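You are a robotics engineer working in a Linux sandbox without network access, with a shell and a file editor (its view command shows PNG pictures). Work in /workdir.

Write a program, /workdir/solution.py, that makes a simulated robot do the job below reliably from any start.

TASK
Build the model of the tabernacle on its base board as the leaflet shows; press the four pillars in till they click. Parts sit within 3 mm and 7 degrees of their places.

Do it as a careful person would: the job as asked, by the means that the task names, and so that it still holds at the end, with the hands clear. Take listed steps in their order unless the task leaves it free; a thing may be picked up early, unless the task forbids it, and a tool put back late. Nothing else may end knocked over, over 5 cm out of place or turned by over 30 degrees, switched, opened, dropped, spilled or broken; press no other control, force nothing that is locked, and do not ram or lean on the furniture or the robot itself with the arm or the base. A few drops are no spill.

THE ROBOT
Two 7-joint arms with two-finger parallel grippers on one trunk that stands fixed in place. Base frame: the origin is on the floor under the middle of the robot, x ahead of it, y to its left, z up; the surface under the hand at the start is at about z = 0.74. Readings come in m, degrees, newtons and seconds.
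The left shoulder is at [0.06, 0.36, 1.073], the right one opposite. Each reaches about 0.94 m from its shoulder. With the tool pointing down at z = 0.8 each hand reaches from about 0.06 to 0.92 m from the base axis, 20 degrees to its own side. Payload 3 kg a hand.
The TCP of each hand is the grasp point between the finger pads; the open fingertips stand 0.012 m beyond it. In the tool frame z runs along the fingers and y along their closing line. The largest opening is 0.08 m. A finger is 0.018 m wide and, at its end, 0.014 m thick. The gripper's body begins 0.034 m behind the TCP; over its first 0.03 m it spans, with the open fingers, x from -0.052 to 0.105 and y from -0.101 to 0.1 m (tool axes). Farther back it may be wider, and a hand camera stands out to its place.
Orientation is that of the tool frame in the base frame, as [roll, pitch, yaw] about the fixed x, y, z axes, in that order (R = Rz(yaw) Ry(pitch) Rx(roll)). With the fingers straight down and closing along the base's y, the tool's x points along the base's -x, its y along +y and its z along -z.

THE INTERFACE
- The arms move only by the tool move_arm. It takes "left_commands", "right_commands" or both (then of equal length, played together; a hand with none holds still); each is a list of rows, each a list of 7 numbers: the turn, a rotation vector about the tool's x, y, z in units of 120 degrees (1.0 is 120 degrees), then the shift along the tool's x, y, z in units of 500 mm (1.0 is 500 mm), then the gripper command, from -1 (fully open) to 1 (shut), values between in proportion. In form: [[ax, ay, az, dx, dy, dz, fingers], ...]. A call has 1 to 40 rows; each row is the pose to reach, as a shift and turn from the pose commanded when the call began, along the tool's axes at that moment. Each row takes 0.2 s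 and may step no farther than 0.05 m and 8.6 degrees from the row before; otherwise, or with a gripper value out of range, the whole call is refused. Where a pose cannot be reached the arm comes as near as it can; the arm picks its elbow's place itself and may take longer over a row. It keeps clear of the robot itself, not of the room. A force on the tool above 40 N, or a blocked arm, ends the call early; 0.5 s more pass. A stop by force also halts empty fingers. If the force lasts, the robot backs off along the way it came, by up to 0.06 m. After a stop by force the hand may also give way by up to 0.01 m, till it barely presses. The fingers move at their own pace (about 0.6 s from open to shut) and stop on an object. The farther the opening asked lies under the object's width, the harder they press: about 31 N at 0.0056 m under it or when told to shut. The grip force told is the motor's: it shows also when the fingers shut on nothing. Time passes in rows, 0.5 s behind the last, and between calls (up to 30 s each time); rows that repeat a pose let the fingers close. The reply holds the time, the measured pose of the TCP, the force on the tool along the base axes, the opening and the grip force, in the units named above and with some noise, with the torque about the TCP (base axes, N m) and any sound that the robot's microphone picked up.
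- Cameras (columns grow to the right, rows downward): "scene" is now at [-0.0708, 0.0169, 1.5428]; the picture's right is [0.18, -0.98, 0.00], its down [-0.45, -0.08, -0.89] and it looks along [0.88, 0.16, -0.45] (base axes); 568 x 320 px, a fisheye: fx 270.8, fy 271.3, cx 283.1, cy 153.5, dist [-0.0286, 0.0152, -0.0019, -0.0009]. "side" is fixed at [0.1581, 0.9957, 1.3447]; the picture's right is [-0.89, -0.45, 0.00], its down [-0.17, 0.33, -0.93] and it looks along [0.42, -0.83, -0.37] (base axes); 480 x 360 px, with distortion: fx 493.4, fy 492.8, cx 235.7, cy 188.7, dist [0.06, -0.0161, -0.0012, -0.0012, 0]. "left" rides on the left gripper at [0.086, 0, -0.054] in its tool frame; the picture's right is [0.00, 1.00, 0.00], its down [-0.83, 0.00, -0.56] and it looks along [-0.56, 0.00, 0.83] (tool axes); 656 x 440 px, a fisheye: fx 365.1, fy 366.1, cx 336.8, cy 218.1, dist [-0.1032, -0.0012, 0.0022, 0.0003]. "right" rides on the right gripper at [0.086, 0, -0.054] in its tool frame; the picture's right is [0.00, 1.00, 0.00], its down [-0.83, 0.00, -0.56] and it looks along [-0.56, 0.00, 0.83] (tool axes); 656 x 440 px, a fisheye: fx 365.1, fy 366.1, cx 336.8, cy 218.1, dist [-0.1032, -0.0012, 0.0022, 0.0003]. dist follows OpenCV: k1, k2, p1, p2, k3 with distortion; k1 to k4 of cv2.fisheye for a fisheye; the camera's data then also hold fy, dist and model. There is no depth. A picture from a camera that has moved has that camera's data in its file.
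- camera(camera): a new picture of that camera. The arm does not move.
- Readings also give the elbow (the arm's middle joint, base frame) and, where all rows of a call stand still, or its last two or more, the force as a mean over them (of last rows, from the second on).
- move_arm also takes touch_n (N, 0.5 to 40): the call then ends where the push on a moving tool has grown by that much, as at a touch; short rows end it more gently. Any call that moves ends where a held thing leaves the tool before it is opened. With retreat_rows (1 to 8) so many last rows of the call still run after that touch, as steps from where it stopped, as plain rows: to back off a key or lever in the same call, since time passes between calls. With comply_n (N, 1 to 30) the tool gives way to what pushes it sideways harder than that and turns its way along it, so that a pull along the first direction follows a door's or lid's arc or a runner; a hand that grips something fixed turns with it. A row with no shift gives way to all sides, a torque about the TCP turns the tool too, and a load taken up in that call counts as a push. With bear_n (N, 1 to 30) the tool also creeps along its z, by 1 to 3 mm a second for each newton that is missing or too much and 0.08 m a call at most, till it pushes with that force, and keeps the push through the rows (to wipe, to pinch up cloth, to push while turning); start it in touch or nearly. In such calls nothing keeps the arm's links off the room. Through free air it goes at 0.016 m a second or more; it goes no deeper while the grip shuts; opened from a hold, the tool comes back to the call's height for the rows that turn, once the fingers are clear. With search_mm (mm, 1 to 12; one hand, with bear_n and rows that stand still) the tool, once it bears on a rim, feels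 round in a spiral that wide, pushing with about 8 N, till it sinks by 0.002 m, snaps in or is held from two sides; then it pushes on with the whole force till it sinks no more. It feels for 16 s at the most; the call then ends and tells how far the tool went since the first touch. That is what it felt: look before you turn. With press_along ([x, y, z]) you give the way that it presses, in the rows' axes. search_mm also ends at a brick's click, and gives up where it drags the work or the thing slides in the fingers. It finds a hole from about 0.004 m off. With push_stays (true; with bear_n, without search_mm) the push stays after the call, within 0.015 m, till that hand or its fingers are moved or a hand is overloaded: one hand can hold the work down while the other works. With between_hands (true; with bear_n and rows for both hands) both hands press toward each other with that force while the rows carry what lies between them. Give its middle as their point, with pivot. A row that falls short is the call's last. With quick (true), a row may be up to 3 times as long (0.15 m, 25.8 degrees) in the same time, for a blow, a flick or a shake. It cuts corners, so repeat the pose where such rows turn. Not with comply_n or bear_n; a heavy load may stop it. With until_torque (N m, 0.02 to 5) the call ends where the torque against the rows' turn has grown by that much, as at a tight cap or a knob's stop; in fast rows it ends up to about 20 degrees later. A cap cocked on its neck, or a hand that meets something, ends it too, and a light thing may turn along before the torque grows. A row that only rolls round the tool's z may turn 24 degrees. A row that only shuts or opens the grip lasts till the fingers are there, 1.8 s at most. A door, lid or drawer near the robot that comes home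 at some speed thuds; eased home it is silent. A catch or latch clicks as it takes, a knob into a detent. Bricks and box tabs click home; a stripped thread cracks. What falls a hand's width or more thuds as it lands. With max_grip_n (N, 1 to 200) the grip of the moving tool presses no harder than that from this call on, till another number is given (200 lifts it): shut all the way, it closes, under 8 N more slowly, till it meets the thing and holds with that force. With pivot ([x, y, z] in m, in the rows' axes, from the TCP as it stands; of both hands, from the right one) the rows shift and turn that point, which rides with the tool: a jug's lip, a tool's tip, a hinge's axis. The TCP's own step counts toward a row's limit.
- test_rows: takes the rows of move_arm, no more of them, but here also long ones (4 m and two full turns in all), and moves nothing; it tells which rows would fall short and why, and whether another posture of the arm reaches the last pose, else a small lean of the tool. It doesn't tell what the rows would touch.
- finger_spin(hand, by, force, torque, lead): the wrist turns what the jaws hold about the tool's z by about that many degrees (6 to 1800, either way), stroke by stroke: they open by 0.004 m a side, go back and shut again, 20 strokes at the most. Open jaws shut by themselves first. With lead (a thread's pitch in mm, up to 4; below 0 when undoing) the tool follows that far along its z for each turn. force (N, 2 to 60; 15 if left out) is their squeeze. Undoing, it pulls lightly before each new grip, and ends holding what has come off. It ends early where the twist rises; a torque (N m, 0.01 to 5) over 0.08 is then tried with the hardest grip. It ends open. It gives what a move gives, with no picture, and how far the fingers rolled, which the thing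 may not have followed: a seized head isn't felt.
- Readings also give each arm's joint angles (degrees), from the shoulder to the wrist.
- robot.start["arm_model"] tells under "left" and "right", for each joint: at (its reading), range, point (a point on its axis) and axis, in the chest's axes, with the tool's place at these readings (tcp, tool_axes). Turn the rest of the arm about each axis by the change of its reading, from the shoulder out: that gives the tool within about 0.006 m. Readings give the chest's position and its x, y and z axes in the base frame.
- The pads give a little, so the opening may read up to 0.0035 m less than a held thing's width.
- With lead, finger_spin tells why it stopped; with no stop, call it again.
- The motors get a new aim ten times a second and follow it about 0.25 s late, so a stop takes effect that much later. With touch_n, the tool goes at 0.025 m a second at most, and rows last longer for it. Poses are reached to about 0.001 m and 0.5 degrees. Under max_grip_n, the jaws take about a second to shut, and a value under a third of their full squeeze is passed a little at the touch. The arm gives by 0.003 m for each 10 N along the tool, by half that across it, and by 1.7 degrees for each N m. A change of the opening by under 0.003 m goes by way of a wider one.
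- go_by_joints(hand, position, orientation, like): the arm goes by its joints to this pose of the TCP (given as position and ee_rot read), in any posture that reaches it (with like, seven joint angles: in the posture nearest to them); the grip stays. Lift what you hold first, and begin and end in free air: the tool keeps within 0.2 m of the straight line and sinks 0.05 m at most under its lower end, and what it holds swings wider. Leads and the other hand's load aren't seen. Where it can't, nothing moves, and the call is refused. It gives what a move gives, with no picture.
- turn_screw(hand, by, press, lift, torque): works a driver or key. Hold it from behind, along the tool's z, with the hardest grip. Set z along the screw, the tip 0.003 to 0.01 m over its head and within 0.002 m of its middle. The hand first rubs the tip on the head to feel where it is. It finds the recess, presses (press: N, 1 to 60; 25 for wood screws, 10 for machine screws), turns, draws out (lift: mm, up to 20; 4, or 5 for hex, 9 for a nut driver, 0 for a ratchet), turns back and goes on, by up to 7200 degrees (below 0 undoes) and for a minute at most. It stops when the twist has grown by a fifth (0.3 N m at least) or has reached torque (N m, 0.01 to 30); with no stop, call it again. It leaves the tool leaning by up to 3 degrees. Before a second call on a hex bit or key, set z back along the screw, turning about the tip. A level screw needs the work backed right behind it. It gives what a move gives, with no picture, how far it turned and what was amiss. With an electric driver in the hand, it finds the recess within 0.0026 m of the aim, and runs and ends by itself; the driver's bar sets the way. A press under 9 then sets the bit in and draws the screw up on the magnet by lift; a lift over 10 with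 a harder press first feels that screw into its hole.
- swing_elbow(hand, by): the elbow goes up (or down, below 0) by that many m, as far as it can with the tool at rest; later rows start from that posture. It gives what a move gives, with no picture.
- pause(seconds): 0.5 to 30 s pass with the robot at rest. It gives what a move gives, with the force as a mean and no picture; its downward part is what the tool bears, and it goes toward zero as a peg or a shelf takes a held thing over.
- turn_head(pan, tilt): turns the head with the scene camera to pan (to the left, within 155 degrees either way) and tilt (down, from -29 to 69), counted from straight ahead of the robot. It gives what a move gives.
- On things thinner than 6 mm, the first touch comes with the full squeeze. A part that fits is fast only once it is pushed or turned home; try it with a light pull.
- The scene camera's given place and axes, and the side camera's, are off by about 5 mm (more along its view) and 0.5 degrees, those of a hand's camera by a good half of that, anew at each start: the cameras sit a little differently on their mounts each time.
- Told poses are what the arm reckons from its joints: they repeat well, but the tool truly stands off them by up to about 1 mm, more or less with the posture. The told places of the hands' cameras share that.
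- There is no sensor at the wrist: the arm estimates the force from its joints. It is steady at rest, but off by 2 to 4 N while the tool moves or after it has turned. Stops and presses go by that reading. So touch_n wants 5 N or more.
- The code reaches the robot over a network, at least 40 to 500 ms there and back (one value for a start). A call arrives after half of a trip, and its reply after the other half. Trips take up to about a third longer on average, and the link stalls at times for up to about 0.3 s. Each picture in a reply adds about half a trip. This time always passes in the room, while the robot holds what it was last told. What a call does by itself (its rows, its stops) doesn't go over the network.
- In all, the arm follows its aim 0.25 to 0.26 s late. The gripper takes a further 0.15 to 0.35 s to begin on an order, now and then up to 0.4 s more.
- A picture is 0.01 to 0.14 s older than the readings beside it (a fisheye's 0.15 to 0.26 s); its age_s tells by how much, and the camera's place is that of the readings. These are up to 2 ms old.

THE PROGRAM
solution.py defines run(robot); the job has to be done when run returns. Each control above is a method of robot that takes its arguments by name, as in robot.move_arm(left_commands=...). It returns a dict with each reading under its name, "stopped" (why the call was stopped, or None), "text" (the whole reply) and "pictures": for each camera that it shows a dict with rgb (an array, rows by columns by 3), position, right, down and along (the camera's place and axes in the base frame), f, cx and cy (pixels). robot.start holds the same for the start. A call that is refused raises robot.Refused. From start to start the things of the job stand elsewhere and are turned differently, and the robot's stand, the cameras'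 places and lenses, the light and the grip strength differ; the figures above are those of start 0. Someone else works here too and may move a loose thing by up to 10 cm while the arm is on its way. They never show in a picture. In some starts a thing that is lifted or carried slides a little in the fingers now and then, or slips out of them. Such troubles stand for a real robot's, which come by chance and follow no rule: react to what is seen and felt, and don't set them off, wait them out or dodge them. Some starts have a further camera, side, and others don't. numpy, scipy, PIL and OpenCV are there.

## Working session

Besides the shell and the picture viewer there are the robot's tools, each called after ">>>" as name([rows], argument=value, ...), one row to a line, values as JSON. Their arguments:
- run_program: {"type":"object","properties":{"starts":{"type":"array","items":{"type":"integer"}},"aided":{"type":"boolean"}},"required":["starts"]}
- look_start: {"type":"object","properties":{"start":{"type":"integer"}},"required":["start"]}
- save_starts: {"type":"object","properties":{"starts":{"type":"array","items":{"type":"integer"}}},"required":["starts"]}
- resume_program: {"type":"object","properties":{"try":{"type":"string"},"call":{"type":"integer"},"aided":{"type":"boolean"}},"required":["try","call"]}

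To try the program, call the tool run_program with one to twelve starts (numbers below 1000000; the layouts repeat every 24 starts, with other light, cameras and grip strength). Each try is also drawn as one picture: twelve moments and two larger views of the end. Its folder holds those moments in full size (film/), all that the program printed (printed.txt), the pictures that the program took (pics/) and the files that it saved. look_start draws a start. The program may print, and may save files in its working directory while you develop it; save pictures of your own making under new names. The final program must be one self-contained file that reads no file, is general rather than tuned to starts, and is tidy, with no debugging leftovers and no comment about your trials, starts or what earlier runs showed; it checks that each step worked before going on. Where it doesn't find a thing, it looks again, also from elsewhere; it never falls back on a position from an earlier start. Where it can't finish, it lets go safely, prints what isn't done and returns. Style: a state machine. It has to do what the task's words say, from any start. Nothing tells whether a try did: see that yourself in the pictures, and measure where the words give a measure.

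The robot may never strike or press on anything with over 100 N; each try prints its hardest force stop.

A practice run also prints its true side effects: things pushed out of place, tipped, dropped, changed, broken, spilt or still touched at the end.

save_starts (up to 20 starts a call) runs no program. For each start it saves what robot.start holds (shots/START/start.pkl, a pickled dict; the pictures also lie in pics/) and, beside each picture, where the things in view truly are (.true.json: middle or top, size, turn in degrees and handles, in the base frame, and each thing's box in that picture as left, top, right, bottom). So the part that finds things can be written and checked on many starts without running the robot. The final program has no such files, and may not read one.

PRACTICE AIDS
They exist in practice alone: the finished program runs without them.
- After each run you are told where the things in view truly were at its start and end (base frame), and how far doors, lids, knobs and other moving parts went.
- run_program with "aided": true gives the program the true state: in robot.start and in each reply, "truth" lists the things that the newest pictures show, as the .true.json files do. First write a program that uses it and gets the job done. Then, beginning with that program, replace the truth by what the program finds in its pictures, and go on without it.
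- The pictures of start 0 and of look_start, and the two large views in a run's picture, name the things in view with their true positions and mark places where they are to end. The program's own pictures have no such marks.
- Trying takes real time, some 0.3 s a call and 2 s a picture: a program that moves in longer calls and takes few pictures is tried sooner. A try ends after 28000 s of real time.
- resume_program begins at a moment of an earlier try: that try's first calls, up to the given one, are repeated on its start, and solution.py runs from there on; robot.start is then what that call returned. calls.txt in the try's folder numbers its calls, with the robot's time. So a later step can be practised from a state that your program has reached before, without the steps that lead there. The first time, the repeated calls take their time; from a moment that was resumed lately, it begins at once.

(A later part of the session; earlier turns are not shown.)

View /workdir/runs/045_start55/film.png

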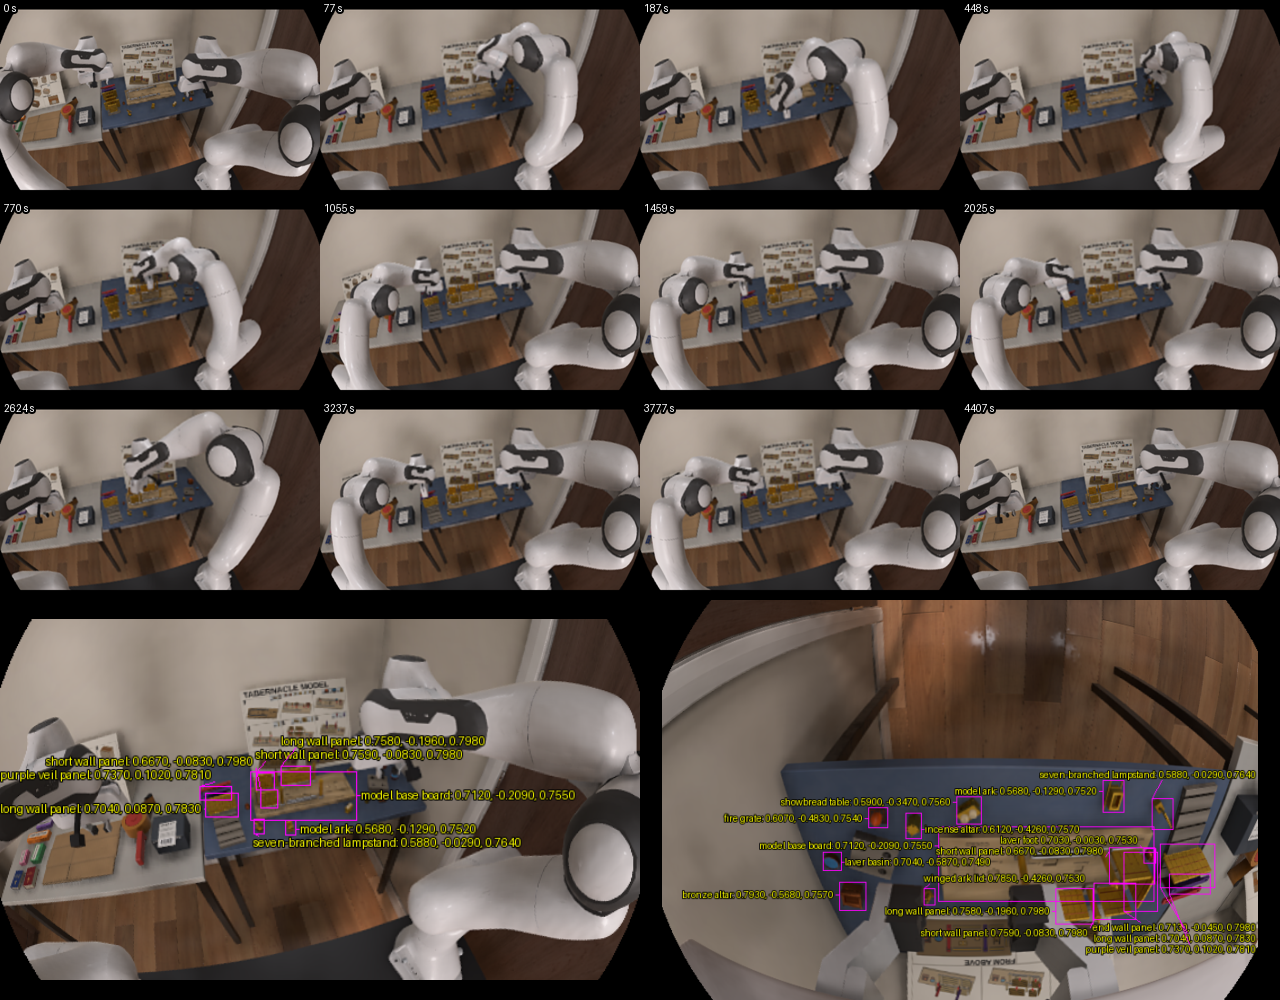

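```bash
cd /workdir; sed -n 718,800p runs/045_start55/log.txt | cut -c1-230; sed -n '/def recognise/,$p' src/e_scene.py; sed -n '/def stand_places/,/^    def /p' src/g_planner.py; grep -n "def fallen" -A6 src/*.py
```

```text
RECOGNISED long wall (array([733.3,  83.6, 785.8]), 'lean 25', None) 20s [('laver foot', [0.703, -0.003, 0.753]), ('long wall panel', [0.733, 0.083, 0.785]), ('purple veil panel', [0.755, 0.085, 0.781]), ('red door screen', [0.788
CHOOSE call 666 t 1015
  => left long wall ASIDE cost 28.1 slant 0 open 0/0 at [717.2  82.1 751.7] to [678.6 113.9 751.7] (18s)
APPROACH call 666 t 1015
DRAG call 666 t 1015
   call 670 move_arm stopped: stopped in row 6 (left hand): the force on the tool changed by as much as was asked; the c
   call 671 move_arm stopped: stopped in row 5 (left hand): the force on the tool changed by as much as was asked; the c
   call 672 move_arm stopped: stopped in row 4 (left hand): the force on the tool changed by as much as was asked; the c
   call 673 move_arm stopped: stopped in row 4 (left hand): the force on the tool changed by as much as was asked; the c
SEARCH call 675 t 1064
   pic 133 call 678
   pic 134 call 682
   pic 135 call 685
   pic 136 call 688
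   pic 137 call 693
   fit long wall hand r3 q0.74 [ 0.4  1.6 -1.7  0.9 -0.4 -0.3] 
   fit long wall hand r3 q0.57 [-1.1 -0.7  1.7  0.4  2.1  0.4] 
   fit long wall hand r2 q0.56 [-1.1 -0.7  1.7  0.4  2.2  0.4] 
   fit long wall hand r5 q0.58 [-1.1 -0.7  1.7  0.5  2.1  0.3] 
   fit long wall hand r3 q0.35 [ 0.4  0.1  1.4 -0.9  0.7  0.4] 
   fit long wall hand r2 q0.43 [-0.4 -0.7  0.5 -1.2  1.2 -0.4] 
   fit long wall hand r5 q0.35 [ 0.5  0.1  1.5 -0.9  0.8  0.4] 
   fit long wall hand r3 q0.40 [-0.9 -1.2 -1.4 -1.2  0.5  1.1] 
   fit long wall hand r2 q0.45 [-1.2 -0.8  0.2 -1.6 -0.1  1.9] 
   fit long wall hand r5 q0.40 [-0.8 -1.2 -1.5 -1.1  0.3  1.1] 
   fit long wall hand r3 q0.34 [-2.9 -0.7  1.2 -0.2  3.1 -0.7] 
   fit long wall hand r2 q0.30 [-0.7 -0.5  0.2  0.   0.9 -0.7] 
   fit long wall hand r5 q0.38 [-4.9 -0.6  1.3 -0.2  6.4 -0.5] 
   fit long wall hand r3 q0.34 [ 0.8  0.6 -1.6 -0.  -3.5  0.7] 
   fit long wall hand r2 q0.32 [ 0.3  0.4 -0.5  0.1 -1.   0.5] 
   fit long wall hand r5 q0.38 [ 1.7  0.1 -1.8  0.2 -8.2  0.2] 
   fit long wall hand r3 q0.23 [-1.2 -0.4  2.4  1.5  3.3  0.8] 
   fit long wall hand r2 q0.21 [ 0.2 -0.1  0.8  0.6 -0.7 -0.1] 
   fit long wall hand r5 q0.36 [-2.3  0.6  5.   1.4  9.1 -0.4] 
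   fit long wall hand r3 q0.08 [-0.2  0.5  0.7  1.4  0.7  1. ] 
   fit long wall hand r2 q0.07 [ 0.1 -0.2  0.1  0.3  0.4  0.5] 
   fit long wall hand r5 q0.10 [ 7.4 -0.4  4.6  1.3 -2.2  2.1] 
   fit long wall hand r3 q0.23 [ 0.7 -1.9 -1.2 -1.  -0.7  0.6] 
   fit long wall hand r2 q0.21 [ 0.3 -0.7 -0.1 -0.8 -0.5 -0.7] 
   fit long wall hand r5 q0.26 [ 0.8 -1.9 -2.2 -0.8 -1.9  0.6] 
   fit long wall hand r3 q0.25 [-1.9 -1.2 -0.1 -1.4  1.2 -1.4] 
   fit long wall hand r2 q0.25 [-1.7 -1.2  0.5 -1.4  1.  -1.3] 
   fit long wall hand r5 q0.26 [-2.2 -1.2  0.5 -0.6  1.6 -1.3] 
   fit long wall hand r3 q0.28 [ 0.8 -0.6 -0.7 -0.3 -0.5  0.1] 
   fit long wall hand r2 q0.29 [ 0.7 -0.6 -0.7 -0.3 -0.4  0.1] 
   fit long wall hand r5 q0.28 [-1.5 -0.6 -0.5  0.2  0.1  0.3] 
   fit long wall hand r3 q0.22 [-0.3  0.8  0.   0.6  0.3  0.6] 
   fit long wall hand r2 q0.21 [ 0.6 -0.   0.7  0.1 -0.5  0.7] 
   fit long wall hand r5 q0.21 [ 1.2  1.4  0.4  0.8 -0.7  0.1] 
   fit long wall hand r2 q0.74 [ 0.  -0.  -0.1  0.  -0.1  0. ] 
RECOGNISED long wall (array([704.3,  88.1, 782.9]), 'lean 4', None) 19s [('long wall panel', [0.704, 0.088, 0.783]), ('purple veil panel', [0.737, 0.1, 0.781]), ('red door screen', [0.771, 0.097, 0.78])]
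CHOOSE call 693 t 1092
  => left long wall ASIDE cost 5.0 slant 4 open 5/26 at [701.5  87.7 745.3] to [716.9  81.4 745.1] (0s)
APPROACH call 693 t 1092
   pic 138 call 697
   fit long wall hand r5 q0.71 [-0.1  1.1 -0.1  1.  -0.3  0.2] 
GRASP call 697 t 1116
   call 699 move_arm stopped: stopped in row 6 (left hand): the force on the tool changed by as much as was asked; the c
   call 700 move_arm stopped: stopped in row 2 (left hand): the force on the tool changed by as much as was asked; the c
   call 701 move_arm stopped: stopped in row 3 (left hand): the force on the tool changed by as much as was asked; the c
SETBACK a step ended early: the fingers do not get round the long wall
RECOVER call 701 t 1122
SEARCH call 702 t 1124
   pic 139 call 706
   pic 140 call 710
   pic 141 call 713
   pic 142 call 716
   pic 143 call 721
   fit long wall hand r3 q0.46 [ 3.4  0.3  0.5 -0.9 -3.6 -1.1] 
   fit long wall hand r2 q0.44 [ 0.3  0.6 -0.3 -0.9 -0.1 -1.4] 
   fit long wall hand r5 q0.49 [ 3.7  0.4  1.4 -0.8 -4.1 -1.1] 
   fit long wall hand r3 q0.70 [-2.4  0.3 -4.6 -0.2  1.3  1.3] 
   fit long wall hand r3 q0.44 [ 0.6 -0.1  2.6  0.7 -0.9 -0.4] 
   fit long wall hand r2 q0.39 [-0.9  0.   0.2  0.6  0.2 -0.2] 
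   fit long wall hand r5 q0.49 [-2.9  0.1  4.1  0.6  3.1 -0. ] 
   fit long wall hand r3 q0.40 [-4.8 -0.3  1.   0.   6.4 -0.5] 
   fit long wall hand r2 q0.28 [-1.3 -0.4  0.3  0.3  0.9 -0.8] 
   fit long wall hand r5 q0.41 [-4.9 -0.4  2.  -0.2  7.8 -0.5] 
   fit long wall hand r3 q0.42 [-1.7 -0.6 -0.4 -0.2  5.   1.3] 
   fit long wall hand r2 q0.34 [-0.1 -0.4 -0.9 -0.2 -0.1  1.1] 
   fit long wall hand r5 q0.45 [-3.8 -0.6 -2.3 -0.1  8.5  1.3] 
   fit long wall hand r3 q0.15 [-2.6 -0.5  2.9 -1.1 -0.8 -1.8] 
   fit long wall hand r2 q0.12 [-0.6 -1.   0.5 -0.7  0.7 -0.9] 
    def recognise(self, views, thing, near, goals):
        """Finds how a part stands, lies or leans near a place, and whether it is in the host of one of the goals."""
        evidence, others, kind, shape = self.evidence(views), self.bodies(), thing.kind, thing.kind.shape
        matches = [match_turns(evidence, shape, apply(goal.pose, shape.centre), [goal.pose], 2 * MM)[0]
                   for goal in goals if np.linalg.norm(goal.pose[:2, 3] - near[:2]) < 0.1]
        for place in [place for place in self.strays(evidence, kind) if np.linalg.norm((place - near)[:2]) < 0.09][:2]:
            matches += match_fallen(evidence, kind, place)
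        matches = sorted((match for match in matches if match.share > 0.12), key=lambda match: -match.gain)
        best = 0.35
        for match in [match for match in matches[:16] if match.gain > 0.6 * matches[0].gain]:
            body = Body(shape, match.pose)
            fit = best_fit(views, body, others, TUMBLED, 3, shift(*body.centre))
            score = fit.quality * (match.gain / matches[0].gain) ** 0.5
            score += 0.07 * fit.pose[2, 2] + 0.04 * (lean_of(fit.pose) < 8)
            if score > best:
                best, thing.pose = score, fit.pose
        if thing.pose is not None:
            thing.pose = self.raised(shape, thing.pose)
            thing.host = next((goal.host for goal in goals if goal.holds(thing.pose)), None)
            if not thing.host and lean_of(thing.pose) < 8 and abs(thing.pose[2, 3] - self.top) < 3 * MM:
                thing.pose = upright(*thing.pose[:2, 3], self.top, yaw_of(thing.pose))
            elif not thing.host:
                self.refine(views, thing, 2.5)
    def stand_places(self, thing):
        scene, kind = self.scene, thing.kind
        if kind in FURNITURE:
            return []
        stand, depth = (scene.one(HOLDER), 17.5 * MM) if kind is PILLAR else (scene.one(RACK), 8 * MM)
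        taken = [other.pose for other in scene.riders(stand) if other is not thing and other is not stand]
        return [[Goal(turned, stand, depth) for turned in kind.alike(spot)] for load, spot in LOADS[stand.kind]
                if (load in WALLS) == (kind in WALLS)
                and all(apart(stand.pose @ spot, pose)[0] > 0.015 for pose in taken)]

    def refuge(self, move, places):
src/e_scene.py:37:    def fallen(self):
src/e_scene.py-38-        """Whether it is upright neither in a host nor on the table."""
src/e_scene.py-39-        lean = lean_of(self.pose)
src/e_scene.py-40-        return lean > 20 if self.host else lean > 5 or abs(self.pose[2, 3] - TABLE_TOP) > 4 * MM
src/e_scene.py-41-
src/e_scene.py-42-    @property
src/e_scene.py-43-    def body(self):
--
src/e_scene.py:85:    def fallen(self):
src/e_scene.py-86-        return [thing for thing in self.present() if thing.kind not in LOADS and thing.fallen]
src/e_scene.py-87-
src/e_scene.py-88-    def riders(self, thing):
src/e_scene.py-89-        return [other for other in self.present() if other.rides_on(thing)]
src/e_scene.py-90-
src/e_scene.py-91-    def carried(self, thing):
```

```bash
cd /workdir; cmp solution.py runs/043_start164/solution.py && cmp solution.py runs/043_start175/solution.py && echo "identical to the tested file"; python3 dev/lint.py; grep -n -i "truth\|DROP=\|pickle\|import " solution.py; for d in runs/043_start*; do echo "$d: $(tr '\n' '|' < $d/printed.txt | cut -c1-200)"; done; python3 dev/measure.py dev/end043.txt | tail -14; for d in runs/032_* runs/034_* runs/040_*; do grep -H "not done" $d/printed.txt | cut -c1-140; done
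```

```text
identical to the tested file
long lines 0 lines 2635
17:import collections
18:import contextlib
19:import enum
20:import functools
21:import itertools
22:import re
24:import cv2
25:import numpy as np
26:from scipy.spatial import ConvexHull
27:from scipy.spatial.transform import Rotation
runs/043_start164: 
runs/043_start165: 
runs/043_start166: 
runs/043_start167: 
runs/043_start168: a step ended early: it found no way there; nothing moved|
runs/043_start169: 
runs/043_start170: 
runs/043_start171: the laver basin does not stand as it was seen|
runs/043_start172: 
runs/043_start173: 
runs/043_start174: 
runs/043_start175: 
164 worst 1.8 mm (grate)  0.1 deg
165 worst 1.9 mm (grate)  0.6 deg
166 worst 0.9 mm (grate)  0.2 deg
167 worst 1.2 mm (veil)  0.6 deg
168 worst 1.9 mm (grate)  0.2 deg
169 worst 1.0 mm (veil)  0.0 deg
170 worst 1.1 mm (veil)  0.2 deg
171 worst 1.8 mm (basin)  0.7 deg
172 worst 2.0 mm (grate)  1.0 deg
173 worst 2.1 mm (grate)  1.0 deg
174 worst 1.9 mm (grate)  1.0 deg
175 worst 1.8 mm (grate)  0.4 deg
runs/032_start122/printed.txt:not done: short wall, long wall, red screen, purple veil
runs/034_start134/printed.txt:not done: bronze altar, fire grate, laver basin, ark lid, pillar, pillar, pillar, pillar, short wall, long wal
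runs/034_start135/printed.txt:not done: end wall, short wall, long wall, red screen, purple veil
runs/040_start140/printed.txt:not done: short wall, long wall, red screen, purple veil
runs/040_start145/printed.txt:not done: short wall, long wall, end wall, short wall, long wall, red screen, purple veil
runs/040_start151/printed.txt:not done: red screen, purple veil
```

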